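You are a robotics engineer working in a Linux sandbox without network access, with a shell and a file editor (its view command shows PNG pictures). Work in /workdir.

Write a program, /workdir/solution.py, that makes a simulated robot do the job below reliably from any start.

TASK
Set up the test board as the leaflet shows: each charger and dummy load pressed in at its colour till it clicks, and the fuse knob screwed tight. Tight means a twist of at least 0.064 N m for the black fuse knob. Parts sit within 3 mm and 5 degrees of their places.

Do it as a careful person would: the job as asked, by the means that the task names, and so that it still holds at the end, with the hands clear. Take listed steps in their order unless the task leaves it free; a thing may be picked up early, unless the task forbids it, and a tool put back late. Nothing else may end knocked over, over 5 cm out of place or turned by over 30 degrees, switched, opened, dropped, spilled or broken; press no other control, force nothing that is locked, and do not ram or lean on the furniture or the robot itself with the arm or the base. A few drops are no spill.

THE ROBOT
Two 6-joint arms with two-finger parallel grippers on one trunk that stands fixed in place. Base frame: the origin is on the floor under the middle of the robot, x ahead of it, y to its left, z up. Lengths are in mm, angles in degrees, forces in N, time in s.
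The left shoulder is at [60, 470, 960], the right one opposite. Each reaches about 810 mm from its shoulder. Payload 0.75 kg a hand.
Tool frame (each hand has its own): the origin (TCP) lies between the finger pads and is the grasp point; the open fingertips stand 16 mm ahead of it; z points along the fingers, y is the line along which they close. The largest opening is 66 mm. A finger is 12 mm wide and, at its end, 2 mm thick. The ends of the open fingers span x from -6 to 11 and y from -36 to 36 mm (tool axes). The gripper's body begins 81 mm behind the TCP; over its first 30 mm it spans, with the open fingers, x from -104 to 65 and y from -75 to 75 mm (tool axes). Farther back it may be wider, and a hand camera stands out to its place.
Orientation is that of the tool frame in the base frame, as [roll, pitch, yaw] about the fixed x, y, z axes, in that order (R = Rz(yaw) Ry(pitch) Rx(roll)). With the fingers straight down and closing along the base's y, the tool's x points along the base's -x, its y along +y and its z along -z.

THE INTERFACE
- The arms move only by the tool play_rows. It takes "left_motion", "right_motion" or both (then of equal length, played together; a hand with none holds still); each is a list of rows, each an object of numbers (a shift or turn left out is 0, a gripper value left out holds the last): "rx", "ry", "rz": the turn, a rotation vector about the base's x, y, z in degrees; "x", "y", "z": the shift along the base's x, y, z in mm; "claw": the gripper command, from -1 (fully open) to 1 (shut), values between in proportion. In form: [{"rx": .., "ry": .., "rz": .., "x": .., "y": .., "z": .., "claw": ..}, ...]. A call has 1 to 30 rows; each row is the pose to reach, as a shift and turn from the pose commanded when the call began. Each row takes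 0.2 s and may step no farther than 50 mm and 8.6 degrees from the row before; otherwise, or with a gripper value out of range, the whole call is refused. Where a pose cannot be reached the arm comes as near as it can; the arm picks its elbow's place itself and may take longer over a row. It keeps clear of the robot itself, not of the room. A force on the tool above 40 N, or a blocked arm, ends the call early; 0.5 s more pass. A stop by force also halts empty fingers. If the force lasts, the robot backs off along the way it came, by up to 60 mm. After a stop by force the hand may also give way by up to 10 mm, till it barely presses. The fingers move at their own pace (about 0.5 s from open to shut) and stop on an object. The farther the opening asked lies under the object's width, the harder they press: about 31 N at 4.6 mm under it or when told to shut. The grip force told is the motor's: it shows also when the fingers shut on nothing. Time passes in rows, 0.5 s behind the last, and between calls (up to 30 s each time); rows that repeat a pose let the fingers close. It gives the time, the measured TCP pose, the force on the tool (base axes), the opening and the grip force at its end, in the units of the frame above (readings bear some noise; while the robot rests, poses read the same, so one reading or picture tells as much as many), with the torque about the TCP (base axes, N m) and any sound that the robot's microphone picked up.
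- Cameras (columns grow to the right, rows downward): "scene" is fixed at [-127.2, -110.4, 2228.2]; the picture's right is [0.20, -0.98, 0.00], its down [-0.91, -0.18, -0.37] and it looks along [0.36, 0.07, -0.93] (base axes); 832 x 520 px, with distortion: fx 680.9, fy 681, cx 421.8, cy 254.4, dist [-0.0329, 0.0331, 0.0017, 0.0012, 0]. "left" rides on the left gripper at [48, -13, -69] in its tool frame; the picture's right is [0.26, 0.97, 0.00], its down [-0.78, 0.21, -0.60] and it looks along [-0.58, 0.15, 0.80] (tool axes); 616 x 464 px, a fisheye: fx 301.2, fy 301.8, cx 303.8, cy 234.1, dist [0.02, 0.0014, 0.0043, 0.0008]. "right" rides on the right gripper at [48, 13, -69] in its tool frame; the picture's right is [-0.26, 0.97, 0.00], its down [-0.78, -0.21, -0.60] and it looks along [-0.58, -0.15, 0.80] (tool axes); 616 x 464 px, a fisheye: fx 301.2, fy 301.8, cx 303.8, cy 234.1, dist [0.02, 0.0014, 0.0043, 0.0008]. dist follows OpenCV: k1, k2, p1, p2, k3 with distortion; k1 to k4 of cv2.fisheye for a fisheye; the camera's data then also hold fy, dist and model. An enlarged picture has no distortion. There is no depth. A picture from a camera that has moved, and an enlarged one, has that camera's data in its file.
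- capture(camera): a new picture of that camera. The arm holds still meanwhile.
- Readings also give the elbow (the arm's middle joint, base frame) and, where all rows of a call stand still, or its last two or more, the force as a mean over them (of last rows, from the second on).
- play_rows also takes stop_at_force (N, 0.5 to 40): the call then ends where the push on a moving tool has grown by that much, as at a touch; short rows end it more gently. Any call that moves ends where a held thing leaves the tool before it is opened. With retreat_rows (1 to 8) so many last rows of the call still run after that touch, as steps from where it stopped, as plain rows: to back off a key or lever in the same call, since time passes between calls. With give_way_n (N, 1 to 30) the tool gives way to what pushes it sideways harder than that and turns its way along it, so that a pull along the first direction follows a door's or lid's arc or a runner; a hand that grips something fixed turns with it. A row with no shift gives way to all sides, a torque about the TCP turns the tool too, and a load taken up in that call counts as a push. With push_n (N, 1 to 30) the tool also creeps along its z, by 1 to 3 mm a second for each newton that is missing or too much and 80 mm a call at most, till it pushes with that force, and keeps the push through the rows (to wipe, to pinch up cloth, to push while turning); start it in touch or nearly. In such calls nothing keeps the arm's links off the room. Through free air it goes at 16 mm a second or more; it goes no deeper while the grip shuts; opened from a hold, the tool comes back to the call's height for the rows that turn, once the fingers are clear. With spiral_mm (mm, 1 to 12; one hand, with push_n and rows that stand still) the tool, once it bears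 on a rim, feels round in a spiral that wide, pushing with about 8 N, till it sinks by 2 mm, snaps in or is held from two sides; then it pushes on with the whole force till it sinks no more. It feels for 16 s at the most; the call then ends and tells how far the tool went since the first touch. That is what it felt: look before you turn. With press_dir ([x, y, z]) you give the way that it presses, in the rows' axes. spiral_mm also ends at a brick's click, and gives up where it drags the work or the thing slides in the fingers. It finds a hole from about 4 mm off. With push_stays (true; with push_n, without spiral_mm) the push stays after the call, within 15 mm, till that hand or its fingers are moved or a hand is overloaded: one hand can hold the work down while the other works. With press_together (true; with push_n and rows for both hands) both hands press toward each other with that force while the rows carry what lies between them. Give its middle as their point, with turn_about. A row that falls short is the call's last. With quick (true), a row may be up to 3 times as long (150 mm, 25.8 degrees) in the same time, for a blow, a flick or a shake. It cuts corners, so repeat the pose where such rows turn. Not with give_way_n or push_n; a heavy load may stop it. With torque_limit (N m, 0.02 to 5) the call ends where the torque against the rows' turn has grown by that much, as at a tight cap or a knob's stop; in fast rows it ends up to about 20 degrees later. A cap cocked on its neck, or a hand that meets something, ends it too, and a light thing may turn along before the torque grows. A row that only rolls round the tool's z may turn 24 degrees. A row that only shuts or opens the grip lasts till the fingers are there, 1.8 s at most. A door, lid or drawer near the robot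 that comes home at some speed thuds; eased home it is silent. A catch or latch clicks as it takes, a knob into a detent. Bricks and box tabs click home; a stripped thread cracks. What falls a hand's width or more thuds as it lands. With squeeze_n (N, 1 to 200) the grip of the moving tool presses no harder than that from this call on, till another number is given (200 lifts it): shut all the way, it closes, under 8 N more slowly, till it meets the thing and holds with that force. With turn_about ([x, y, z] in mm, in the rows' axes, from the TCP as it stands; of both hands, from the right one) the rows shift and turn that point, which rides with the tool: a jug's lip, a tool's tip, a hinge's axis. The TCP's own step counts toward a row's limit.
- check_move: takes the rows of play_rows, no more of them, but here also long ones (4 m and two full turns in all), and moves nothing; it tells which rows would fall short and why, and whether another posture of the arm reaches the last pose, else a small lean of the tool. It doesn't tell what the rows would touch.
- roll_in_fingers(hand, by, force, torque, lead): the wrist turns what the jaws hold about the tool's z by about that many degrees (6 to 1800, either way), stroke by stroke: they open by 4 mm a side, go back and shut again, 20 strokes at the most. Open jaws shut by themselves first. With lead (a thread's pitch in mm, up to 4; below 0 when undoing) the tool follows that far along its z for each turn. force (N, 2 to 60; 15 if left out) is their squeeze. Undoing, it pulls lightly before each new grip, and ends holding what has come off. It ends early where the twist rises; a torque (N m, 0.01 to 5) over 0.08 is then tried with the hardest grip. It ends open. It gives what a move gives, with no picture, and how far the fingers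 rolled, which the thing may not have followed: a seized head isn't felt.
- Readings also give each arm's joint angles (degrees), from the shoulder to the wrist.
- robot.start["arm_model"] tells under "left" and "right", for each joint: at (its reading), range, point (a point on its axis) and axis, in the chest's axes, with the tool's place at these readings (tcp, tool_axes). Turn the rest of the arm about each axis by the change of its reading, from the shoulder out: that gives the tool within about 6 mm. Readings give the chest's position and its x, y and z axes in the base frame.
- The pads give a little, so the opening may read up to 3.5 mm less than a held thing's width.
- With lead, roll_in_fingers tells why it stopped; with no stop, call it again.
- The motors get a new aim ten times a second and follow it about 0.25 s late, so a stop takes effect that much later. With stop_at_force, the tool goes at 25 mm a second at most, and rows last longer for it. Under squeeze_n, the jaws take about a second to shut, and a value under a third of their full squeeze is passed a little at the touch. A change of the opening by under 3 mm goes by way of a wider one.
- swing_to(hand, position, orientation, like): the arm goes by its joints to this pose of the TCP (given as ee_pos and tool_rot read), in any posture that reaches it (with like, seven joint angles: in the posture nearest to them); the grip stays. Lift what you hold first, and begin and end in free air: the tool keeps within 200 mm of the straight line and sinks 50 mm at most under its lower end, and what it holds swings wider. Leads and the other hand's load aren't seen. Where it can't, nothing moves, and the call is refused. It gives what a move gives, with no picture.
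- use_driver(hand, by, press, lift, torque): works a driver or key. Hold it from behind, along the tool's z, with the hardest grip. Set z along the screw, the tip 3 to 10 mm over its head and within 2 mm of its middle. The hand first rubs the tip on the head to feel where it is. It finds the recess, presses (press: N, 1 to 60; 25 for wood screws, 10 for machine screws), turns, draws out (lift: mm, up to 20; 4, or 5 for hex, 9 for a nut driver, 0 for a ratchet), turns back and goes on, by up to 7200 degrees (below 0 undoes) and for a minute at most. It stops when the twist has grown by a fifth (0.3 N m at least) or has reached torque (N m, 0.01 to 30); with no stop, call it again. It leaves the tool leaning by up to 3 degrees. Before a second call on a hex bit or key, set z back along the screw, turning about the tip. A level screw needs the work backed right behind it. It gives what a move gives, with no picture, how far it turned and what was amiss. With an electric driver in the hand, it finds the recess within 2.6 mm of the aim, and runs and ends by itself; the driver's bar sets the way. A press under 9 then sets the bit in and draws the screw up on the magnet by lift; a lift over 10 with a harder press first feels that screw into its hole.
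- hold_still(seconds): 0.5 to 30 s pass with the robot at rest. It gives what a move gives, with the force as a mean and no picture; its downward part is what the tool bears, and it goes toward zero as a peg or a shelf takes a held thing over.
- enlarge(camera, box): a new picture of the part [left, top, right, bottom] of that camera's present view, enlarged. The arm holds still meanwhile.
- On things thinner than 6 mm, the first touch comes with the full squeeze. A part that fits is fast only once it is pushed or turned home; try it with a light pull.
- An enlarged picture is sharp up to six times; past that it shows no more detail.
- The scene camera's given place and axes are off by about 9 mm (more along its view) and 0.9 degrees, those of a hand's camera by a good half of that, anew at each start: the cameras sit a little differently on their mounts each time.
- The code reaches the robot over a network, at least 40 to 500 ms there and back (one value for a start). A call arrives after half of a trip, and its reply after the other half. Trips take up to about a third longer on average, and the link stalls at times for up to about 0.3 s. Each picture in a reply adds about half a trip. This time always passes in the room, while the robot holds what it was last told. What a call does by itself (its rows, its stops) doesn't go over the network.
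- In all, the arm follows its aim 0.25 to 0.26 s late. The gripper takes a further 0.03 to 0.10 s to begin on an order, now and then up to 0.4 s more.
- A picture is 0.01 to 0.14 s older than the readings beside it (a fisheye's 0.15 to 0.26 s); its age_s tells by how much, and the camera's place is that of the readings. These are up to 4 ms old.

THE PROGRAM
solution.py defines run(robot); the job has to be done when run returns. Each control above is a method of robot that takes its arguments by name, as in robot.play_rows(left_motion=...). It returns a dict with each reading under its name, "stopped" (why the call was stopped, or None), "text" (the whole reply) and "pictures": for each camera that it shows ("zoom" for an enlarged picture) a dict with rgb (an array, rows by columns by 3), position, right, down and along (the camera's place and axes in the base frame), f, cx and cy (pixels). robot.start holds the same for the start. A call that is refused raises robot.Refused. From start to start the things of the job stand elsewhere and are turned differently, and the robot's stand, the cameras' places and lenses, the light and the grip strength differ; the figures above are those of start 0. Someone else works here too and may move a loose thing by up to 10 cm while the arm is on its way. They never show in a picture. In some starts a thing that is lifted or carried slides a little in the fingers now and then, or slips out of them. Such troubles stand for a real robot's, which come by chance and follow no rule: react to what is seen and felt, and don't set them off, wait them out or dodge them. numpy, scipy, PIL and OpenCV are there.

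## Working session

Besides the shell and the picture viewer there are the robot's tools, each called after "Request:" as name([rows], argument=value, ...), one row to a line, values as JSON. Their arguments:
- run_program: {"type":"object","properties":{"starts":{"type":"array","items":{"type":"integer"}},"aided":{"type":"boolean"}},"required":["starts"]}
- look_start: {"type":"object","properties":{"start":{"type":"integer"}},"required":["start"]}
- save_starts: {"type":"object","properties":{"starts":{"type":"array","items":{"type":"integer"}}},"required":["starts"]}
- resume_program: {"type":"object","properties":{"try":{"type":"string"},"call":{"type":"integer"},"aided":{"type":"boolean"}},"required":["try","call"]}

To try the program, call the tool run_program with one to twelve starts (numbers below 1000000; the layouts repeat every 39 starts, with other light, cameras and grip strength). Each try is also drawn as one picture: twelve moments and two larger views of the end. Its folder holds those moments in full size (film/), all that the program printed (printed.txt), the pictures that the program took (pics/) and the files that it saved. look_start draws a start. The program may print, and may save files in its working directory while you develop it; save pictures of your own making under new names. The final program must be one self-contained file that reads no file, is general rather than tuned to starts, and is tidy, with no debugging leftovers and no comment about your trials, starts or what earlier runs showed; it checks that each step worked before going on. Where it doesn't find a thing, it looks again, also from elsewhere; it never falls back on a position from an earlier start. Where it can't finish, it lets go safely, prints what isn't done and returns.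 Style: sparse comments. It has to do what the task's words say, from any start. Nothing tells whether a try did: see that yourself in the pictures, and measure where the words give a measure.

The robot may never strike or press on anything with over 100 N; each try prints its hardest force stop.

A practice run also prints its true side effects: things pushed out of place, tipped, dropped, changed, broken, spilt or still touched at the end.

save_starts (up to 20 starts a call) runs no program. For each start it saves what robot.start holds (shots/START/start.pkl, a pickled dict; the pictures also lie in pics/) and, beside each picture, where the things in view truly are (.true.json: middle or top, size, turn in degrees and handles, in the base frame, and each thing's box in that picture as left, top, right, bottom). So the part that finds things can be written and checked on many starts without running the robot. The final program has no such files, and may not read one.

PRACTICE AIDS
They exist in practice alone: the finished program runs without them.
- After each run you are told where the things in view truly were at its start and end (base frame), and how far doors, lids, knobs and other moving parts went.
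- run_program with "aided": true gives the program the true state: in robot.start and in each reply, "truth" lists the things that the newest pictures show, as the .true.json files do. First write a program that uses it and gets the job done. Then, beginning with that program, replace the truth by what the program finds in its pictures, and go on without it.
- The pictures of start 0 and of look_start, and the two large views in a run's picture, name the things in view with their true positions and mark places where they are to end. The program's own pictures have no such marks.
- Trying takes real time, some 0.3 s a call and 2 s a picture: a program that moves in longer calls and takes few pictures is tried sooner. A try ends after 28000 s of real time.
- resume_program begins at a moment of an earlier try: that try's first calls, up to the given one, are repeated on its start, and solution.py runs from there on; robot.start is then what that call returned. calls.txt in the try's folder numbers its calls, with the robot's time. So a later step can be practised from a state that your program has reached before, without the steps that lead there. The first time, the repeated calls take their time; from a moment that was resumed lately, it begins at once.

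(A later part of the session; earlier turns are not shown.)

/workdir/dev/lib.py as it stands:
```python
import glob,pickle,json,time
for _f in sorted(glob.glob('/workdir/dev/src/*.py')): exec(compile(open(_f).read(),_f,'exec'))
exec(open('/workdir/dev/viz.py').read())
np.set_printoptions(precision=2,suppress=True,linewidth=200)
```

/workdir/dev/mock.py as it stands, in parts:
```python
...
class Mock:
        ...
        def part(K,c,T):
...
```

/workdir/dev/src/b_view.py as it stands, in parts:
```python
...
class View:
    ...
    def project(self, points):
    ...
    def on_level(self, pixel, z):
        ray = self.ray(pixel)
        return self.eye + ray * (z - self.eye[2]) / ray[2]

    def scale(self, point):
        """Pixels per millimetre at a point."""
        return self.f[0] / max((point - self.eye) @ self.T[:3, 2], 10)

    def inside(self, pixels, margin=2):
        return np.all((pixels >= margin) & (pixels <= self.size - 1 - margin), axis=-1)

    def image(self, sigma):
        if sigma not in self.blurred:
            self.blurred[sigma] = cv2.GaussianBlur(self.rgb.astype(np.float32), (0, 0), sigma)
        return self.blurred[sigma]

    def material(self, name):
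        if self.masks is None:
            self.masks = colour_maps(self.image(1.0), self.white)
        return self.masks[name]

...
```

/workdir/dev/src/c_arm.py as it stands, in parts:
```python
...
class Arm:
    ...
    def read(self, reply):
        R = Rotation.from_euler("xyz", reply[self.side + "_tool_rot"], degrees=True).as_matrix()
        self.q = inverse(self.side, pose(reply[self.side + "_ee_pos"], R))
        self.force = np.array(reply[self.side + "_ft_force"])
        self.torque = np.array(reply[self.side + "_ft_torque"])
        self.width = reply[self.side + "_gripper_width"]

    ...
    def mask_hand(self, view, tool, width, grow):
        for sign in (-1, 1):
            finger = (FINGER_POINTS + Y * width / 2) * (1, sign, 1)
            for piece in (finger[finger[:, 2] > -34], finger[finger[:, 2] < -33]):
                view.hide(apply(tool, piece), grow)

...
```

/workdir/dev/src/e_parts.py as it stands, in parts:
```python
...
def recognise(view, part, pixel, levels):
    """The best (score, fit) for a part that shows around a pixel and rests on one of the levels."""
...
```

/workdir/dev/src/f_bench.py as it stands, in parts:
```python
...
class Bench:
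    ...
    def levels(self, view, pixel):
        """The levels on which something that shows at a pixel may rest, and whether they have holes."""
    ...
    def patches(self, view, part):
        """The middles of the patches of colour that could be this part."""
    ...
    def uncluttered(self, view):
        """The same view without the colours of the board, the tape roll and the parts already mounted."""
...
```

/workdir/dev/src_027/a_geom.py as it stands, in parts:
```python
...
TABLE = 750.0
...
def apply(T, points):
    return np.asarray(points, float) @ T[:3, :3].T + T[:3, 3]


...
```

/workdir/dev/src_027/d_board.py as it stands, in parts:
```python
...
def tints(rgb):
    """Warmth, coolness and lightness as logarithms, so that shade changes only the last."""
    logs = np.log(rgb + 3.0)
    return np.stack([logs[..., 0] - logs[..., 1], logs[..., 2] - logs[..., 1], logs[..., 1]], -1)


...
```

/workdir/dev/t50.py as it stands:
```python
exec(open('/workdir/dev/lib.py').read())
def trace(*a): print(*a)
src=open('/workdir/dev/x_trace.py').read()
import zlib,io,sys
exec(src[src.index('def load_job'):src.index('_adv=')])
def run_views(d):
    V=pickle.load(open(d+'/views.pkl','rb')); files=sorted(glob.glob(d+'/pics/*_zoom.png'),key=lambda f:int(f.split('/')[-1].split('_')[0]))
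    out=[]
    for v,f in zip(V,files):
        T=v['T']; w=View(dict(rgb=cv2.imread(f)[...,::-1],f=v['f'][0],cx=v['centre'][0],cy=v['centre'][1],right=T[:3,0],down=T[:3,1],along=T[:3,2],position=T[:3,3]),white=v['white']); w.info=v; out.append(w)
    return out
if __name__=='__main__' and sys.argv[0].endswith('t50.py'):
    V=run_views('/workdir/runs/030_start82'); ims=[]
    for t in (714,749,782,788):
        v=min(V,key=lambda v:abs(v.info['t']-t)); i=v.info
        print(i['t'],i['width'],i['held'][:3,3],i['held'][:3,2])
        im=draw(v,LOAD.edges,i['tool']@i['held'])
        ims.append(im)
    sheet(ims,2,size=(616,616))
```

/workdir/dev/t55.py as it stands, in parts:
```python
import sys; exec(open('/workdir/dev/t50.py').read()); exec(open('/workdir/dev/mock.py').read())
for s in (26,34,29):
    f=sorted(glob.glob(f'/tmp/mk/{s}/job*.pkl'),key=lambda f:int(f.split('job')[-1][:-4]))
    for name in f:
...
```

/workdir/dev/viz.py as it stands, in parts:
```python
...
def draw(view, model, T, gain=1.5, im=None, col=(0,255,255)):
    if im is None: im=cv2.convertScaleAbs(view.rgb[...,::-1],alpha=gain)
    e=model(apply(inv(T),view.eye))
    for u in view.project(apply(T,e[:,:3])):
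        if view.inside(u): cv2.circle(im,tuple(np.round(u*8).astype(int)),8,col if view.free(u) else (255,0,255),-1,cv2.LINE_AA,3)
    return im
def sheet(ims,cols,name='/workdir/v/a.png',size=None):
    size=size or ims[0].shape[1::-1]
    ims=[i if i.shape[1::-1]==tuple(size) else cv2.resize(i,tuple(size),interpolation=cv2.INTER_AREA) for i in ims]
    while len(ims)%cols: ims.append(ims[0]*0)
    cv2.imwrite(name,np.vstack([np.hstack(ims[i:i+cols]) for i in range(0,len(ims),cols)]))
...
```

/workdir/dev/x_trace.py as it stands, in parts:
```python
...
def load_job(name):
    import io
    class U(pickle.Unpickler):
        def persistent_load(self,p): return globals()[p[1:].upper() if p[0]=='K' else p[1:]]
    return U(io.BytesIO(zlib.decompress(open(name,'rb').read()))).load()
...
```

```bash
cd /workdir; grep -v "stroke\|haul" runs/036_start185/trace.txt | cut -c1-150 | grep -v " in \[\|pressed\|SOUND.*snap\| plan " 
```

```text
94 --- advance wall 142 cpu 38
126 refined red charger True (3.25 0.67)
132 gripped red charger left 0.85 35.00 (36 36) [-30.15 29.18 101.67 27.17 32.43 -45.63]
137 held red charger 0.86 125 [ 0.97 0.98 -0.35] [-0.13 0.14 0.29]
137 seat 0.96 104 [ 0.06 1.42 -1.03] [0.13 0.18 0.05]
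140 hover 0.56 [-0.06 0.5 3.35] [-30.08 56.27 40.95 -4.17 62.9 21.27]
143 down 8 [-0.36 -0.13 -6.59]
145 down 19.00 [ -0.62 0.31 -13.8 ]
147 home True [ -0.2 -0.34 -19.77]
152 --- advance wall 199 cpu 44
152 cost now 33.02
152 tow 31.91 red charger left 5 [623.74 124.16 795. ] [670.84 86.99 795. ] -0.67
164 gripped red charger left 0.26 35.00 [np.float64(36.0)] [-27.77 45.74 76.48 -47.43 20.64 64.49]
179 expected [ 540.86 12.56 -146.5 ]
182 found [ 538.99 16.26 -145.74]
182 cost now 26.28
188 refined green charger True (2.60 1.00)
195 gripped green charger left 0.75 35.30 (36 36) [-35.02 21.84 115.2 34.8 29.07 -57.8 ]
201 held green charger 0.89 130 [ 0.5 -0.18 -0.64] [ 1.18 0.13 -0.54]
201 seat 0.95 160 [-0.44 -1.43 -0.84] [ 0.06 -0.11 -0.08]
208 hover 1.29 [-0.1 1.79 4.56] [-52.05 53.83 45.93 3.03 58.55 6.87]
211 down 8 [-0.19 3.45 -1.01]
211 TROUBLE the green charger did not find its hole
216 --- advance wall 274 cpu 49
217 held green charger 0.87 129 [ 1.58 0.28 -0.59] [-0.33 3.1 -0.21]
217 seat 0.95 141 [-0.85 -0.9 -0.93] [ 0.1 -0.1 -0.03]
224 hover 1.22 [0.37 1.03 4.01] [-51.92 51.55 51.13 2.3 53.36 7.42]
227 down 8 [ 0.11 0.25 -6.78]
228 down 19.00 [ 0.03 1.08 -13.36]
231 home True [ -0.14 0.78 -19.07]
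235 --- advance wall 301 cpu 51
235 cost now 26.28
235 tow 14.50 green charger right 10 [470.24 -42.68 795. ] [337.21 -65.69 795. ] -0.91
257 gripped green charger right 0.45 34.90 [np.float64(36.0)] [38.55 57.18 44.33 23.14 77.19 86.93]
277 expected [ 416.28 -21.02 -155.53]
279 found [ 421.17 -23.44 -156.62]
279 cost now 8.04
292 refined white charger True (1.28 0.62)
299 gripped white charger left 0.46 34.70 (36 36) [ -0.52 30.92 108.31 -18.4 56.15 -42.42]
304 held white charger 0.87 93 [0.73 1.32 0.05] [-0.06 -0.13 0.19]
311 --- advance wall 391 cpu 60
320 refined white charger True (2.28 1.83)
328 gripped white charger left 0.59 35.20 (36 36) [-50.33 30.91 132.57 64.08 58.63 20.95]
335 held white charger 0.92 146 [-1.02 0.46 -2.87] [-0.25 -0.36 0.14]
335 seat 1.00 184 [-0.56 -0.19 0. ] [-0.21 0. 0.51]
339 hover 0.83 [-0.49 1.54 4.51] [-41.81 43.13 71.82 -28.45 33.97 49.77]
342 down 8 [ 0.04 -0.67 -5.58]
343 down 19.00 [ -0.48 -0.74 -13.66]
346 home True [ 0.31 -1.52 -19.47]
350 --- advance wall 443 cpu 64
350 cost now 8.00
358 refined blue charger True (2.35 0.61)
366 gripped blue charger left 0.63 34.90 (36 36) [-5.67 54.88 56.42 3.56 71.32 98.24]
375 held blue charger 0.90 138 [-1.65 1.42 -0.02] [-0.09 -1.13 -0.17]
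383 --- advance wall 480 cpu 69
399 refined blue charger True (2.50 1.43)
406 gripped blue charger right 0.76 34.90 (36 36) [ 69.44 53.62 67.63 -22.9 25.51 -148.56]
416 held blue charger 0.88 97 [ 0.76 -0.14 0.62] [-0.08 -0.9 0. ]
416 seat 0.96 149 [-1.05 1.18 0.59] [-0.02 -0.16 -0.14]
420 hover 1.04 [0.91 0.21 3.69] [ 33.99 51.92 62.81 57.33 67.76 -106.87]
423 down 8 [ 0.72 0.83 -5.37]
425 down 19.00 [ 0.76 0.89 -12.73]
427 home True [ 0.73 1.05 -19.33]
432 --- advance wall 544 cpu 71
442 refined yellow charger True (0.93 0.52)
448 gripped yellow charger left 0.57 34.90 (36 36) [-7.71 33.89 98.15 3.84 50.53 3.25]
453 held yellow charger 0.85 130 [0.26 0.86 0.09] [0.06 0.5 0.41]
460 --- advance wall 573 cpu 73
472 refined yellow charger True (2.57 0.44)
480 gripped yellow charger left 0.56 35.40 (36 36) [-32.93 28.99 136.83 96.15 48.59 21.93]
489 held yellow charger 0.82 130 [ 0.93 0.46 -0.23] [-0.37 -0.22 -0.29]
489 seat 1.00 125 [-0.49 -0.27 0.07] [-0.02 -0.04 0.41]
496 hover 0.44 [-0.27 1.55 5.46] [-54.54 35.46 86.04 -22.79 22.31 37.01]
499 down 8 [ 0.49 -0.06 -6.99]
501 down 19.00 [ -0.06 1.66 -12.71]
504 home True [ 0.3 -0.17 -20.28]
509 --- advance wall 635 cpu 77
509 cost now 0.00
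518 refined yellow load True (2.63 0.29)
526 gripped yellow load right 0.79 21.10 (22 22) [18.82 30.41 96.32 -1.87 52.36 35.66]
531 held yellow load 0.93 123 [-0.03 0.1 -0.97] [-0.02 -0.13 0.48]
531 seat 0.96 104 [-0.27 0.72 0.65] [ 0.73 0.29 -0.05]
537 hover 0.99 [1.03 0.13 4.09] [ 52.51 42.5 58.85 -1.36 77.52 116.08]
539 down 6.50 [-0.57 0.26 -6.58]
541 home True [-0.43 0.31 -6.78]
546 --- advance wall 683 cpu 81
549 refined green load True (4.24 1.08)
557 gripped green load right 0.73 20.90 (22 22) [25.1 37.19 83.86 -1.66 57.79 41.67]
562 held green load 0.94 124 [ 0.35 0.18 -0.83] [ 0.05 -0.06 0.4 ]
562 seat 0.84 98 [-1.03 0.14 0.77] [ 1.09 -0.47 -0.07]
568 hover 1.23 [1.79 0.95 4.84] [ 56. 30.4 80.25 -1.71 67.15 119.83]
571 down 6.50 [-0.37 0.68 -5.59]
573 home True [ 0.08 -0.14 -6.91]
578 --- advance wall 724 cpu 83
581 refined blue load True (1.90 3.61)
588 gripped blue load right 0.22 12.80 (14 14) [ 34.75 34.48 89.66 -9.78 64.51 145.37]
599 held blue load 0.77 93 [ 0.83 -0.71 -0.89] [0.98 0.12 0.2 ]
599 seat 0.93 99 [-0.77 1.67 -0.5 ] [ 0.19 -0.76 0.45]
605 hover 0.88 [-0.83 -0.77 5.36] [52.09 47.5 50.21 -6.71 69.88 26.58]
607 down 6.50 [-0.7 1.09 -6.12]
609 home True [-1.08 0.9 -6.33]
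614 --- advance wall 775 cpu 86
618 refined white load True (2.80 1.04)
626 gripped white load right 0.87 13.00 (14 14) [ 9.57 38.12 89.77 43.42 43.74 -94.36]
632 held white load 0.90 102 [ 0.35 -0.18 -1.62] [ 1.28 -0.82 -0.25]
632 seat 0.98 45 [-0.4 0.91 0.16] [-0.41 -0.36 0.33]
641 hover 0.74 [-0.16 -0.25 2.93] [ 52.48 46.7 57.87 -20.96 45.86 35.46]
644 down 6.50 [ 1.08 -0.36 -5.45]
645 home True [ 0.91 -0.44 -5.55]
650 --- advance wall 829 cpu 87
659 refined red load True (0.38 0.44)
666 gripped red load right 0.68 13.20 (14 14) [ 36.56 42.96 83.49 -23.9 88.23 151.32]
676 held red load 0.94 117 [ 1.09 0.34 -2.13] [ 0.32 -0.69 0.85]
676 seat 0.89 67 [ 1.02 2.55 -0.47] [-0.43 0.32 -0.06]
680 hover 0.41 [-0.7 -0.47 4.61] [ 50.89 60.9 32.65 -22.83 50.7 32.03]
683 down 6.50 [-3.18 -0.76 0.83]
683 TROUBLE the red load did not find its hole
688 --- advance wall 895 cpu 89
690 held red load 0.94 118 [0.44 0.43 0.17] [-0.07 0.04 0.16]
690 seat 0.88 67 [ 0.19 2.85 -0.66] [-0.34 0.41 -0.18]
692 hover 0.73 [-0.88 -0.35 6.11] [ 50.82 60.92 32.2 -22.33 51.15 31.44]
695 down 6.50 [-1.37 -0.22 -0.69]
697 home True [-0.65 0.04 -5.59]
702 --- advance wall 924 cpu 90
702 cost now 0.00
708 refined black knob True (2.23 3.03)
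715 gripped black knob right 0.81 24.50 (26 26) [ 14.06 39.21 82.45 -2.1 57.46 105.16]
734 held black knob 0.73 71 [-0.47 0.07 0.54] [ 0.22 0.04 -0. ]
734 seat 1.00 73 [-1.22 2.12 -0.09] [-0.01 0.03 0.07]
739 hover 0.54 [-0.85 1.29 4.84] [ 61.42 26.63 96. -1.95 57.3 -144.42]
742 down 8 [ 0.38 0.46 -8.46]
747 hover 1.18 [-0.88 1.15 -5.55] [ 61.41 27.97 96.01 -1.89 56.38 -144.53]
749 down 15.00 [ 0.86 -1.1 -15.24]
750 home False [ 0.9 -1. -15.34]
762 knob 0.74 72 [-0.02 1.88 1.83] 84 right
829 shows green load 0.77 111 [ 0.37 -0.26 -0.26]
829 shows yellow load 0.78 112 [ 0.64 -0.01 0.07]
829 shows blue load 0.86 103 [0.65 0.27 0.24]
829 shows white load 0.85 62 [0.51 0.17 0.17]
829 shows red load 0.00 0 [0. 0. 0.]
829 shows green charger 0.87 111 [ 0.47 -0.11 -0.08]
829 shows yellow charger 0.97 121 [0.49 0.06 0.1 ]
829 shows blue charger 0.98 93 [0.76 0.17 0.14]
829 shows white charger 0.96 81 [0.51 0.02 0.18]
829 shows red charger 1.00 15 [1.06 0.11 0.3 ]
839 shows red load 0.81 87 [ 0.49 0.63 -0.43]
841 shows red charger 0.45 58 [ 0.1 -0.88 0.11]
842 shows red charger 0.51 65 [-0.34 -0.83 0.11]
842 --- advance wall 1104 cpu 96
910 TROUBLE the red charger was not found
910 --- advance wall 1214 cpu 115
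968 TROUBLE the red charger was not found
968 --- advance wall 1302 cpu 129
1030 TROUBLE the red charger was not found
1030 --- advance wall 1399 cpu 142
1088 TROUBLE the red charger was not found
1088 --- advance wall 1486 cpu 154
1145 TROUBLE the red charger was not found
1145 --- advance wall 1570 cpu 166
1205 TROUBLE the red charger was not found
1205 --- advance wall 1664 cpu 181
1269 TROUBLE the red charger was not found
1269 --- advance wall 1752 cpu 193
1346 TROUBLE the red charger was not found
1358 shows green load 0.68 90 [-0.79 1.16 0.17]
1358 shows yellow load 0.63 83 [ 0.07 1.37 -0.03]
1358 shows blue load 0.65 78 [ 0.11 1.29 -0.03]
1358 shows white load 0.74 89 [0.16 1.06 0. ]
1358 shows red load 0.73 88 [0.72 1.09 0.19]
1358 shows green charger 0.98 98 [ 0.02 0.23 -0.22]
1358 shows yellow charger 0.95 120 [ 0.03 -0.14 -0.05]
1358 shows blue charger 0.94 119 [ 0.46 -0.1 -0.16]
1358 shows white charger 0.76 81 [-0.09 -0.29 0.01]
```

View /workdir/v/a.png

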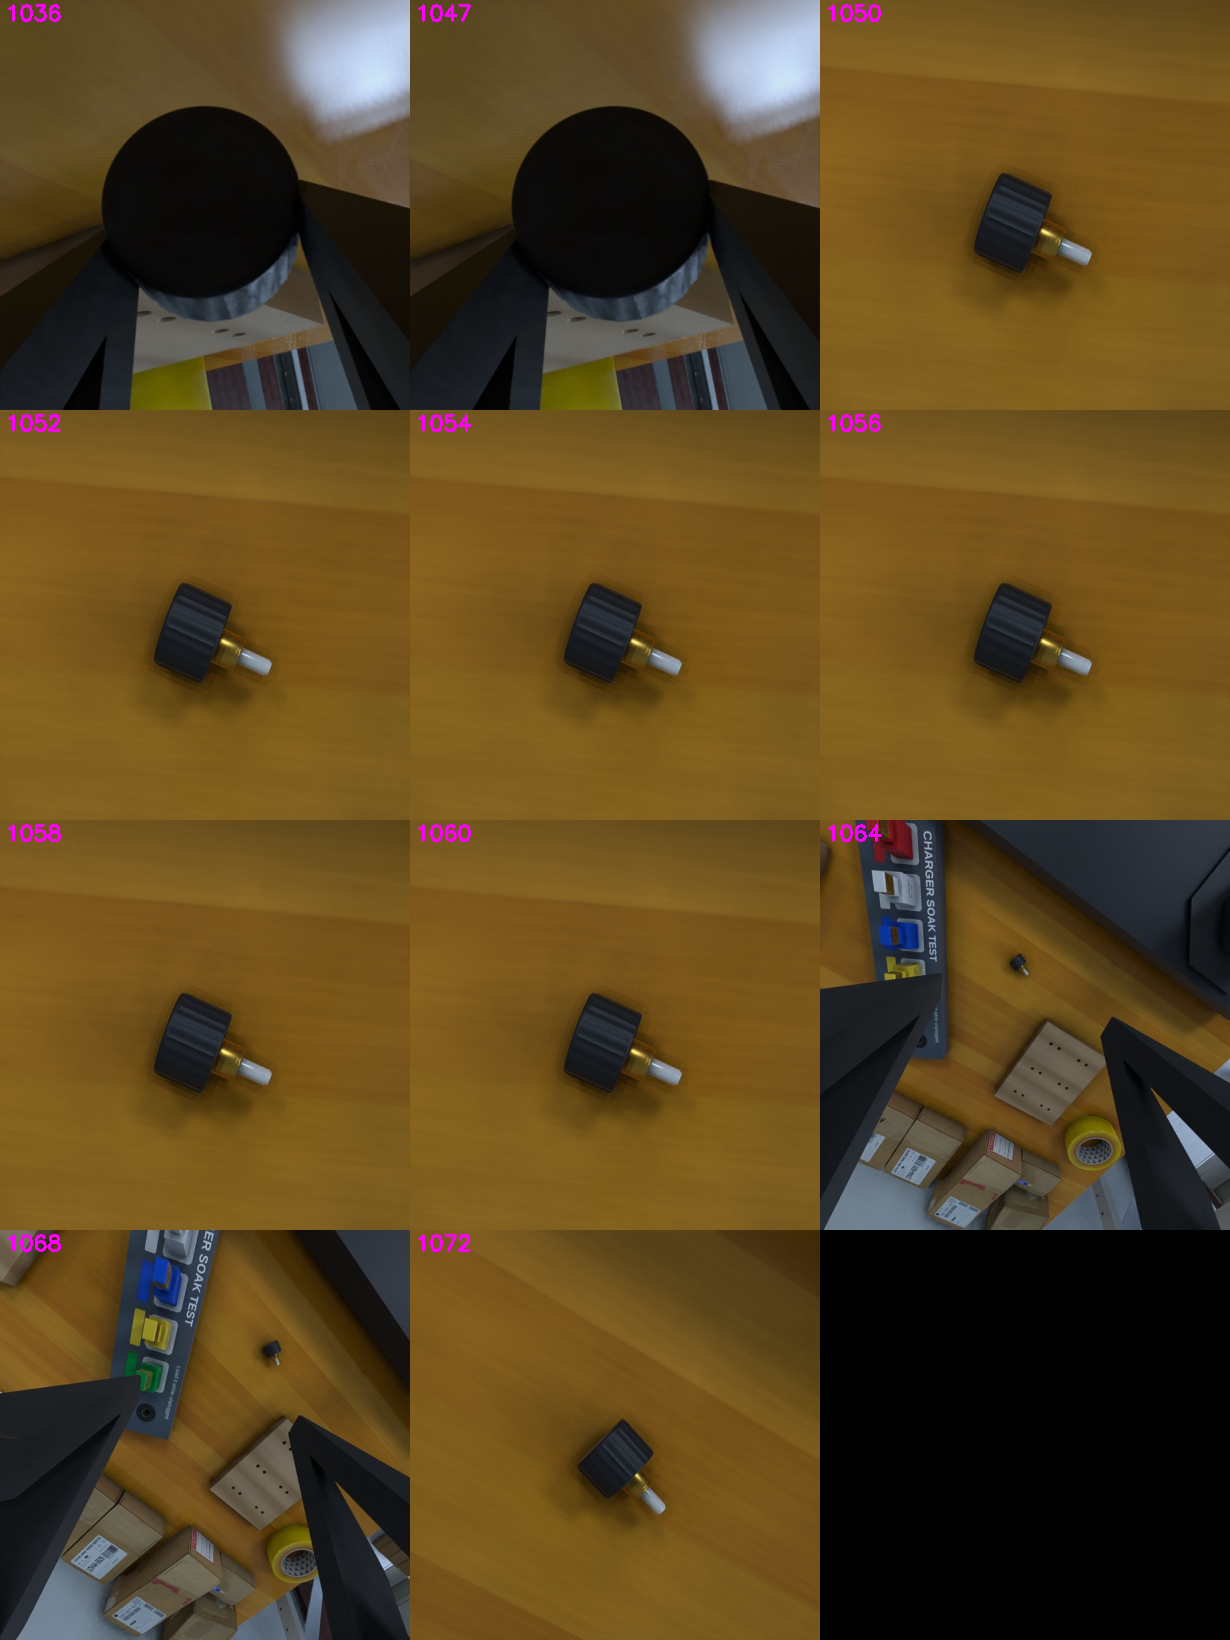

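```bash
cd /workdir; grep -v "stroke\|haul" runs/036_start194/trace.txt | cut -c1-150 | grep -v " in \[\|pressed\|SOUND.*snap\| plan \|cost now" 
```

```text
97 --- advance wall 143 cpu 39
144 refined green charger True (2.19 0.69)
151 gripped green charger left 0.86 35.10 (36 36) [-23.87 34.83 87.14 -3.64 55.86 -25.26]
156 held green charger 0.89 120 [-1.21 0.73 -0.27] [ 0.31 -0.43 0.39]
156 seat 1.00 193 [ 0.33 0.54 -0.37] [-0.07 -0.04 0.04]
162 hover 1.00 [-1.69 0.41 3.99] [ -44.73 36.26 75.19 -4.89 65.93 -114.86]
165 down 8 [-0.32 -0.23 -6.44]
167 down 19.00 [ -0.44 -0.2 -14.05]
169 home True [ -0.07 -0.57 -20.22]
174 --- advance wall 216 cpu 46
174 tow 22.91 green charger left 7 [409.61 105.99 795. ] [322.53 128.75 795. ] -1.00
188 gripped green charger left 0.74 35.00 [np.float64(36.0)] [-45.9 38.08 76.37 -4.11 62.66 63.96]
205 expected [412.01 109.69 160.64]
213 found [414.31 109.84 160.06]
222 refined red charger True (2.01 0.91)
230 gripped red charger left 0.49 22.90 (24 24) [-12.09 41.48 78.17 -32.13 55.45 91.66]
236 held red charger 0.79 111 [ 1.28 -0.38 -1.02] [ 0.04 0.23 -0.19]
236 seat 1.00 115 [ 0.18 -0.71 -0.2 ] [-0.08 0.01 -0.09]
240 hover 0.96 [-0.46 -0.09 2.96] [-42.87 52.73 47.7 7.03 55.03 -26.95]
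243 down 8 [-0.74 -0. -6.05]
245 down 19.00 [ -0.88 -0.07 -13.46]
247 home True [ -0.58 0.18 -20.29]
252 --- advance wall 305 cpu 53
259 refined white charger True (0.82 0.81)
267 gripped white charger left 0.66 35.10 (36 36) [-6. 32.74 99.87 -4.2 45.26 61.09]
274 held white charger 0.90 152 [ 0.21 -0.86 -0.73] [0.02 1.65 0.03]
282 --- advance wall 339 cpu 58
297 refined white charger False (0.00 0.00)
297 TROUBLE the white charger is no longer where it was
303 --- advance wall 361 cpu 62
324 refined white charger True (1.57 1.77)
333 gripped white charger right 0.73 35.10 (36 36) [44.8 43.64 93.1 54.28 58.7 51.66]
343 held white charger 0.94 129 [-0.13 0.22 2.45] [-0.51 -3.99 0.27]
343 seat 0.99 176 [-0.48 -0.69 -0.36] [-0.08 0.14 0.08]
348 hover 0.54 [0.8 1.74 4.43] [ 44.79 52.19 56.11 31.01 36.02 -46.58]
351 down 8 [ 0.34 0.16 -6.15]
352 down 19.00 [ 0.58 0.86 -12.86]
355 home True [ 0.84 0.34 -19.32]
360 --- advance wall 424 cpu 67
374 refined blue charger True (1.13 0.47)
380 gripped blue charger left 0.69 34.80 (36 36) [ -9.73 61.09 50.7 -22.78 33.94 31.86]
388 held blue charger 0.81 137 [-0.1 1.01 0.37] [ 0.53 0.39 -0.23]
396 --- advance wall 465 cpu 74
406 refined blue charger True (1.12 0.72)
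414 gripped blue charger left 0.37 35.60 (36 36) [ 3.41 31.15 121.2 -45.05 58.6 -26.64]
426 held blue charger 0.94 155 [-0.51 -1.37 2.24] [ 0.12 -1.85 -0.41]
426 seat 1.00 190 [-0.78 -0.49 0.01] [ 0.14 0.15 -0.1 ]
430 hover 0.64 [-1.23 -0.13 4.89] [-28.04 38.62 81.66 -56.14 61.24 108.85]
433 down 8 [ 0.17 -0.21 -6.24]
435 down 19.00 [ -0.7 0.17 -13.61]
437 home True [ -0.88 -0.16 -19.57]
442 --- advance wall 526 cpu 76
447 refined yellow charger True (0.44 0.47)
454 gripped yellow charger left 0.48 43.20 (44 44) [ 1.15 44.93 77.11 -25.48 62.41 114.9 ]
465 held yellow charger 0.77 120 [0.15 1.19 0.61] [ 0.02 -0.5 -0.22]
474 --- advance wall 564 cpu 79
482 refined yellow charger True (0.63 0.34)
489 gripped yellow charger left 0.43 35.30 (36 36) [ -3.31 41.43 97.42 -23.63 77.81 -18.79]
500 held yellow charger 0.86 126 [ 0.12 -1.67 -0.6 ] [ 0.01 -0.02 -0.32]
500 seat 1.00 101 [-0.76 -0.09 0.06] [ 0.17 0.17 -0.14]
505 hover 0.29 [-1.21 0.17 3.87] [-28.88 30.3 99.33 -62.66 56.14 117.46]
508 down 8 [-0.02 -0.31 -6.24]
510 down 19.00 [ -0.33 0.09 -14.01]
512 home True [ -0.46 0.09 -19.5 ]
517 --- advance wall 617 cpu 81
528 refined green load True (3.59 0.99)
538 gripped green load right 0.77 20.60 (22 22) [ 18.1 29.5 101.84 15.63 28.68 -31.03]
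544 held green load 0.89 118 [ 1.12 0.18 -0.81] [ 0.18 -0.15 0.47]
544 seat 0.94 125 [-1.46 -0.66 -1.1 ] [-0.22 -0.87 0.36]
548 hover 0.76 [0.03 0.89 6.18] [64.41 53.33 41.05 2.45 63.93 -8.6 ]
550 down 6.50 [ 0.59 -0.2 -5.4 ]
552 home True [ 1.03 0.65 -6.79]
557 --- advance wall 663 cpu 85
562 refined yellow load True (1.53 1.42)
570 gripped yellow load right 0.63 21.10 (22 22) [ 7.95 30.42 104.05 45.66 22.35 -67.42]
577 held yellow load 0.87 99 [ 0.1 0.47 -0.99] [ 0.44 0.49 -0.24]
577 seat 0.91 88 [-0.36 -1.18 -0.83] [0.33 0.19 0.36]
585 hover 1.29 [-0.5 0.29 3.14] [ 57.25 46.46 58.17 11.62 44.17 -20.21]
588 down 6.50 [0.85 3.23 0.26]
588 TROUBLE the yellow load did not find its hole
593 --- advance wall 710 cpu 88
594 held yellow load 0.87 99 [-0.91 -0.36 0.31] [ 0.28 -1.88 -0.23]
594 seat 0.90 76 [-0.31 -1.14 -0.72] [0.05 0.05 0.22]
606 hover 1.14 [0.47 1.64 5. ] [ 57.31 47.98 54.21 10.45 48.39 -19.08]
608 down 6.50 [ 0.86 3.85 -0.53]
608 TROUBLE the yellow load did not find its hole
614 --- advance wall 741 cpu 90
615 held yellow load 0.86 98 [ 0.79 0.28 -0.31] [-0.19 1.6 0.34]
615 seat 0.90 84 [-0.75 -0.82 -0.61] [0.01 0.03 0.44]
618 hover 0.82 [0.79 1.31 6.3 ] [ 57.3 47.08 56.06 10.93 46.27 -20.06]
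620 down 6.50 [ 0.5 -0.44 -6.22]
622 home True [ 0.52 -0.08 -6.32]
627 --- advance wall 763 cpu 90
632 refined red load True (4.39 0.93)
639 gripped red load right 0.86 20.90 (22 22) [ -0.07 24.96 126. 118. 29.81 -146.97]
646 held red load 0.86 129 [-0.3 -0.42 0.88] [0.06 1.72 0.08]
646 seat 1.00 88 [ 0.52 0.78 -0.52] [-0.72 0.25 0.1 ]
652 hover 1.18 [ 0.44 -0.3 1.9 ] [ 38.61 56.25 45.88 38.12 41.77 -54.03]
654 down 6.50 [ 0.11 -0.39 -4.67]
656 home True [ 0.33 -0.31 -7. ]
661 --- advance wall 812 cpu 93
666 refined blue load True (3.32 1.67)
675 gripped blue load right 0.70 20.90 (22 22) [ 12.08 20.46 129.25 119.7 18.88 -140.31]
682 held blue load 1.00 128 [ 0.04 0.19 -0.71] [-0.18 -0.73 0.09]
682 seat 0.89 81 [ 0.06 -0.36 -0.96] [ 0.29 -0.31 0.23]
689 hover 0.40 [0.1 0.81 4.1 ] [ 50.94 47.12 59.64 21.3 37.6 -33.48]
691 down 6.50 [ 0.43 2.12 -1.18]
693 home True [ 0.2 1.45 -6.31]
699 --- advance wall 874 cpu 95
702 refined white load True (1.95 1.69)
710 gripped white load right 0.36 20.80 (22 22) [ 19.35 35.68 94.36 28.05 20.29 -41.39]
717 held white load 0.96 110 [0.21 0.28 0.49] [-0.43 -0.41 0.19]
717 seat 0.91 87 [-0.13 -0.71 -0.63] [0.23 0.1 0.35]
720 hover 0.94 [0.73 0.73 6.25] [ 45.93 57.67 35.82 16.15 57.29 -31.19]
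723 down 6.50 [ 0.17 -0.02 -5.21]
725 home True [ 0.08 0.53 -6.32]
730 --- advance wall 927 cpu 97
737 refined black knob True (2.03 1.88)
746 gripped black knob right 0.72 29.40 (26 35) [ 17.21 65.52 40.73 1.14 44.79 -158.45]
756 held black knob 0.13 18 [ 0.17 -0.03 0.1 ] [ 0.05 -0.64 -0.12]
765 --- advance wall 971 cpu 100
852 TROUBLE the black knob was not found
852 --- advance wall 1086 cpu 114
918 TROUBLE the black knob was not found
918 --- advance wall 1166 cpu 124
1003 TROUBLE the black knob was not found
1003 --- advance wall 1275 cpu 137
1064 TROUBLE the black knob was not found
1064 --- advance wall 1365 cpu 148
1131 TROUBLE the black knob was not found
1131 --- advance wall 1458 cpu 159
1203 TROUBLE the black knob was not found
1203 --- advance wall 1556 cpu 170
1265 refined black knob True (2.14 0.59)
1275 gripped black knob left 0.60 24.20 (26 26) [-56.29 55.14 63.31 -21.04 25.81 27.53]
1285 held black knob 0.66 63 [0.26 1.19 0.43] [-0.31 -0.76 -0.45]
1285 seat 1.00 38 [-0.03 0.32 0.22] [0.03 0.06 0.15]
1293 hover 0.36 [-1.19 1. 4.56] [-29.22 22.88 129.87 -84.75 53.44 -32.12]
1296 down 8 [ 0.2 0.16 -7.2 ]
1303 hover 0.93 [-1.77 1.11 -5.99] [-29.15 25.09 129.44 -85.8 53.42 -30.32]
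1306 down 15.00 [ 0.82 0.02 -15.16]
1307 home False [ 0.23 -0.05 -16.56]
1318 knob 0.89 86 [0.79 0.37 2.25] 84 left
1391 shows green load 0.72 98 [-0.53 -0.61 -0.04]
1391 shows yellow load 0.82 108 [-0.53 -0.67 -0.09]
1391 shows blue load 0.79 107 [-0.08 -0.7 0.09]
1391 shows white load 0.82 108 [ 0.08 -0.68 0.09]
1391 shows red load 0.69 99 [ 0.29 -0.77 -0.13]
1391 shows green charger 0.95 120 [-0.13 -0.51 -0.13]
1391 shows yellow charger 0.92 116 [-0.06 -0.35 0.06]
1391 shows blue charger 0.98 98 [ 0.25 -0.5 -0.18]
1391 shows white charger 0.83 106 [-0.04 -0.44 0.29]
1391 shows red charger 0.93 117 [-0.06 -0.28 -0.02]
```

```bash
cd /workdir/dev; cat viz.py; cat > t71.py <<'E'
exec(open('/workdir/dev/t50.py').read().split("if __name__")[0])
def job_at(d,t):
    ts=sorted(int(f.split('job')[-1][:-4]) for f in glob.glob(d+'/job*.pkl')); return load_job(f"{d}/job{max(x for x in ts if x<=t)}.pkl")
def view_at(V,t,job):
    v=min(V,key=lambda v:abs(v.info['t']-t)); i=v.info; arm=job.arms[i['side']=='right']; arm.mask_hand(v,i['tool'],i['width'],4); return v
if sys.argv[0].endswith('t71.py'):
  ims=[]
  for d,t0,t1,k in (('036_start164',1047,1075,10),('036_start194',765,800,10)):
    d='/workdir/runs/'+d; V=run_views(d); job=job_at(d,t0); part=job.bench.parts[k]
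    for w in V:
        if t0<=w.info['t']<=t1:
            v=view_at(V,w.info['t'],job); u=job.bench.uncluttered(v)
            P=list(job.bench.patches(u,part))
            print(w.info['t'],w.info['side'],'white',v.white,'scale %.1f'%v.scale(v.on_level(v.centre,TABLE)),[(p.round(),) +(lambda s,f:(round(s,2),f and round(f.share,2)))(*recognise(u,part,p,job.bench.levels(u,p))) for p in P])
            c=v.rgb.copy(); c[u.material(part.colour)]=(255,0,255); ims.append(np.hstack([v.rgb,c]) if len(ims)<0 else c)
            pix=v.project(apply(part.T,part.kind.middle)).astype(int)
            if v.inside(pix,10): print('   tints',np.median((tints(v.image(1.0))-v.white)[pix[1]-6:pix[1]+6,pix[0]-6:pix[0]+6].reshape(-1,3),0),v.rgb[pix[1],pix[0]])
  sheet([i[...,::-1] for i in ims],4,size=(380,380))
E
python3 t71.py
```

```text
import cv2, numpy as np
def draw(view, model, T, gain=1.5, im=None, col=(0,255,255)):
    if im is None: im=cv2.convertScaleAbs(view.rgb[...,::-1],alpha=gain)
    e=model(apply(inv(T),view.eye))
    for u in view.project(apply(T,e[:,:3])):
        if view.inside(u): cv2.circle(im,tuple(np.round(u*8).astype(int)),8,col if view.free(u) else (255,0,255),-1,cv2.LINE_AA,3)
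    return im
def sheet(ims,cols,name='/workdir/v/a.png',size=None):
    size=size or ims[0].shape[1::-1]
    ims=[i if i.shape[1::-1]==tuple(size) else cv2.resize(i,tuple(size),interpolation=cv2.INTER_AREA) for i in ims]
    while len(ims)%cols: ims.append(ims[0]*0)
    cv2.imwrite(name,np.vstack([np.hstack(ims[i:i+cols]) for i in range(0,len(ims),cols)]))
LEG=dict(bench=(30,90,140),block=(150,170,200),grey=(110,80,60),white=(255,255,255),black=(200,0,200),red=(0,0,255),green=(0,255,0),blue=(255,0,0),yellow=(0,255,255))
def maskpic(v):
    im=np.zeros_like(v.rgb)
    for n,c in LEG.items(): im[v.material(n)]=c
    im[v.hidden>0]//=3
    return im
1058 left white [-0.12  0.1   4.89] scale 3.5 []
   tints [-0.    0.06 -1.13] [45 51 60]
1062 left white [-0.12  0.1   4.89] scale 1.2 []
   tints [-0.01  0.05 -1.23] [24 28 36]
1065 left white [-0.12  0.1   4.89] scale 0.7 []
   tints [ 0.    0.05 -1.24] [35 40 47]
1069 left white [-0.12  0.1   4.89] scale 0.8 [(array([405., 181.]), 1.25, 0.85)]
   tints [-0.    0.04 -1.39] [26 29 35]
1074 left white [-0.12  0.1   4.89] scale 3.3 []
   tints [-0.01  0.06 -1.3 ] [23 26 33]
767 right white [-0.18  0.14  4.82] scale 3.3 []
   tints [ 0.01  0.05 -1.56] [21 25 31]
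770 right white [-0.18  0.14  4.82] scale 1.2 []
   tints [-0.02  0.05 -1.47] [19 24 30]
772 right white [-0.18  0.14  4.82] scale 0.8 []
   tints [-0.01  0.07 -1.42] [20 26 32]
781 left white [-0.1   0.13  4.95] scale 0.8 [(array([457.,  14.]), 1.16, 0.62), (array([135.,  37.]), 1.17, 0.43)]
   tints [ 0.12 -0.04 -1.87] [19 19 22]
791 right white [-0.18  0.14  4.82] scale 3.6 []
   tints [-0.    0.06 -1.57] [17 21 26]
799 left white [-0.1   0.13  4.95] scale 3.6 []
```

View /workdir/v/a.png

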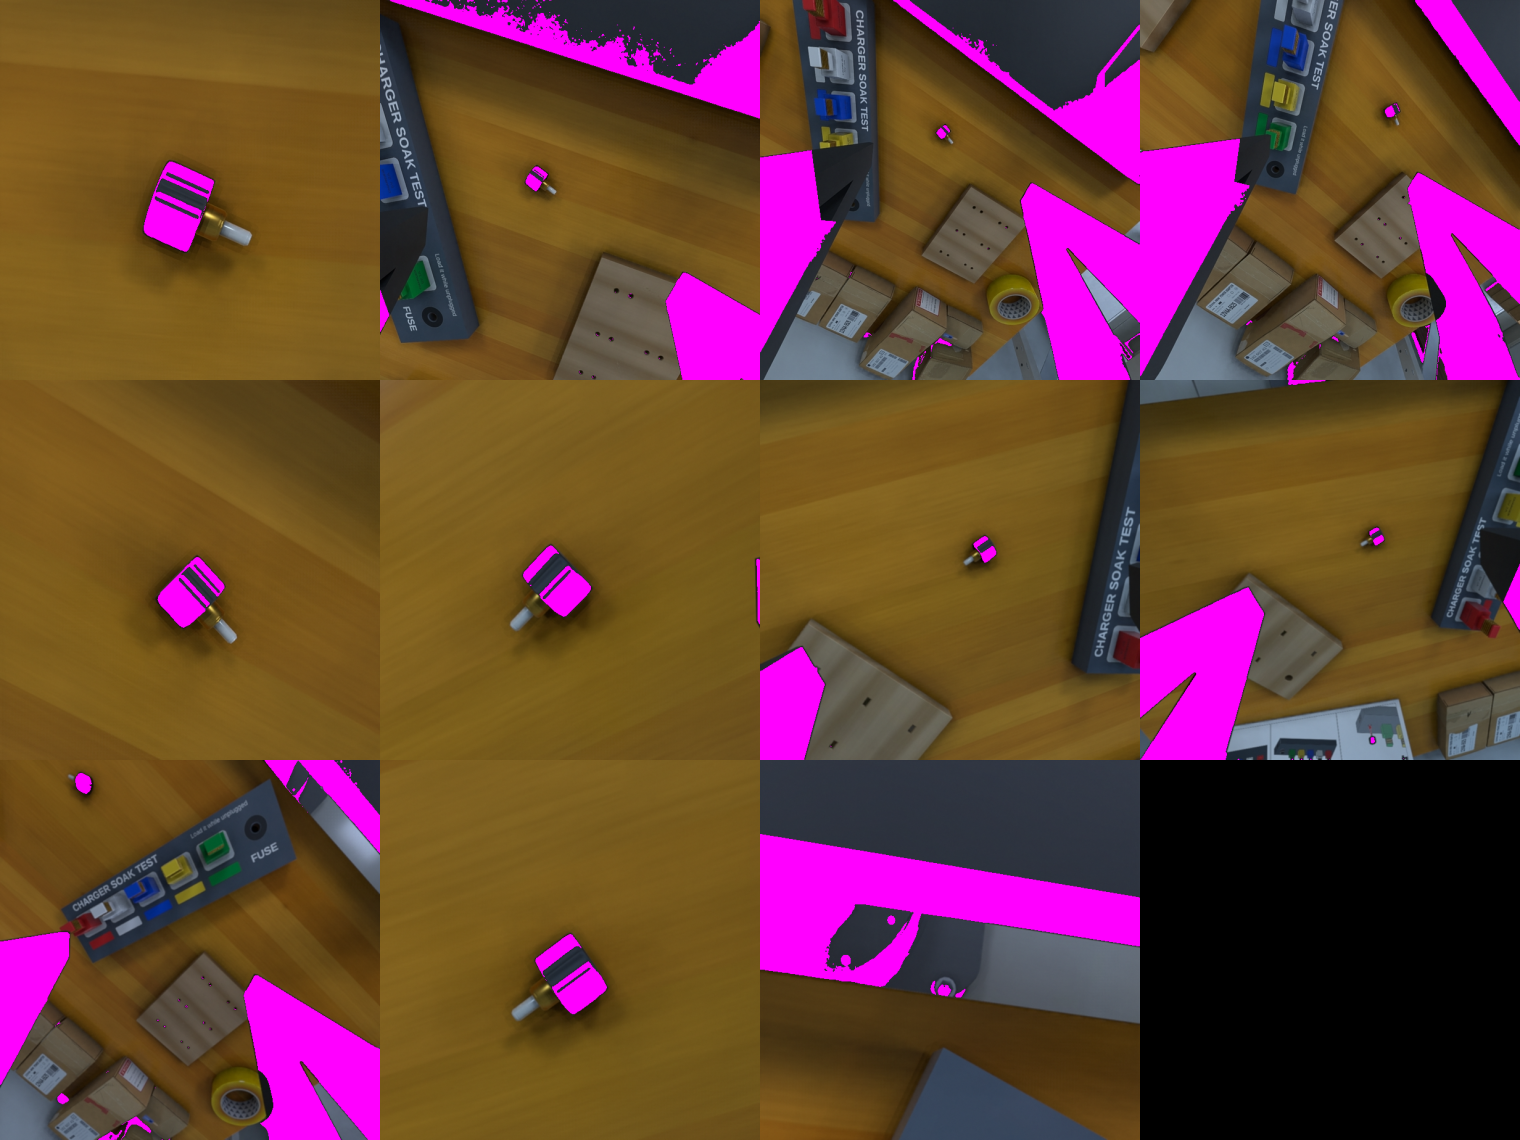

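```bash
cd /workdir/dev; cat > t72.py <<'E'
exec(open('/workdir/dev/t71.py').read().split("if sys.argv[0]")[0])
ims=[]
for d,ts,k in (('036_start164',(433,441,452,460),3),('036_start194',(288,297,309,324),1),('036_start185',(829,839,841,842),0)):
    d='/workdir/runs/'+d; V=run_views(d); print([v.info['t'] for v in V if ts[0]-10<v.info['t']<ts[-1]+5])
    for t in ts:
        job=job_at(d,t+7 if t<500 else 830); part=job.bench.parts[k]
        v=view_at(V,t,job); print(v.info['t'],part.name,part.T[:3,3])
        ims.append(draw(v,part.kind.edges,part.T))
sheet(ims,4,size=(400,400))
E
python3 t72.py
```

```text
[431, 441, 450, 454, 460]
431 yellow charger [267.56 232.33 762.1 ]
441 yellow charger [267.63 232.54 761.76]
450 yellow charger [267.63 232.54 761.76]
460 yellow charger [267.63 232.54 761.76]
[291, 297, 311, 319, 324]
291 white charger [293.23  12.92 762.54]
297 white charger [294.64  12.78 762.05]
311 white charger [294.64  12.78 762.05]
324 white charger [294.64  12.78 762.05]
[829, 839, 841, 842, 844]
829 red charger [562.82  26.9  795.  ]
839 red charger [562.82  26.9  795.  ]
841 red charger [562.82  26.9  795.  ]
842 red charger [562.82  26.9  795.  ]
```

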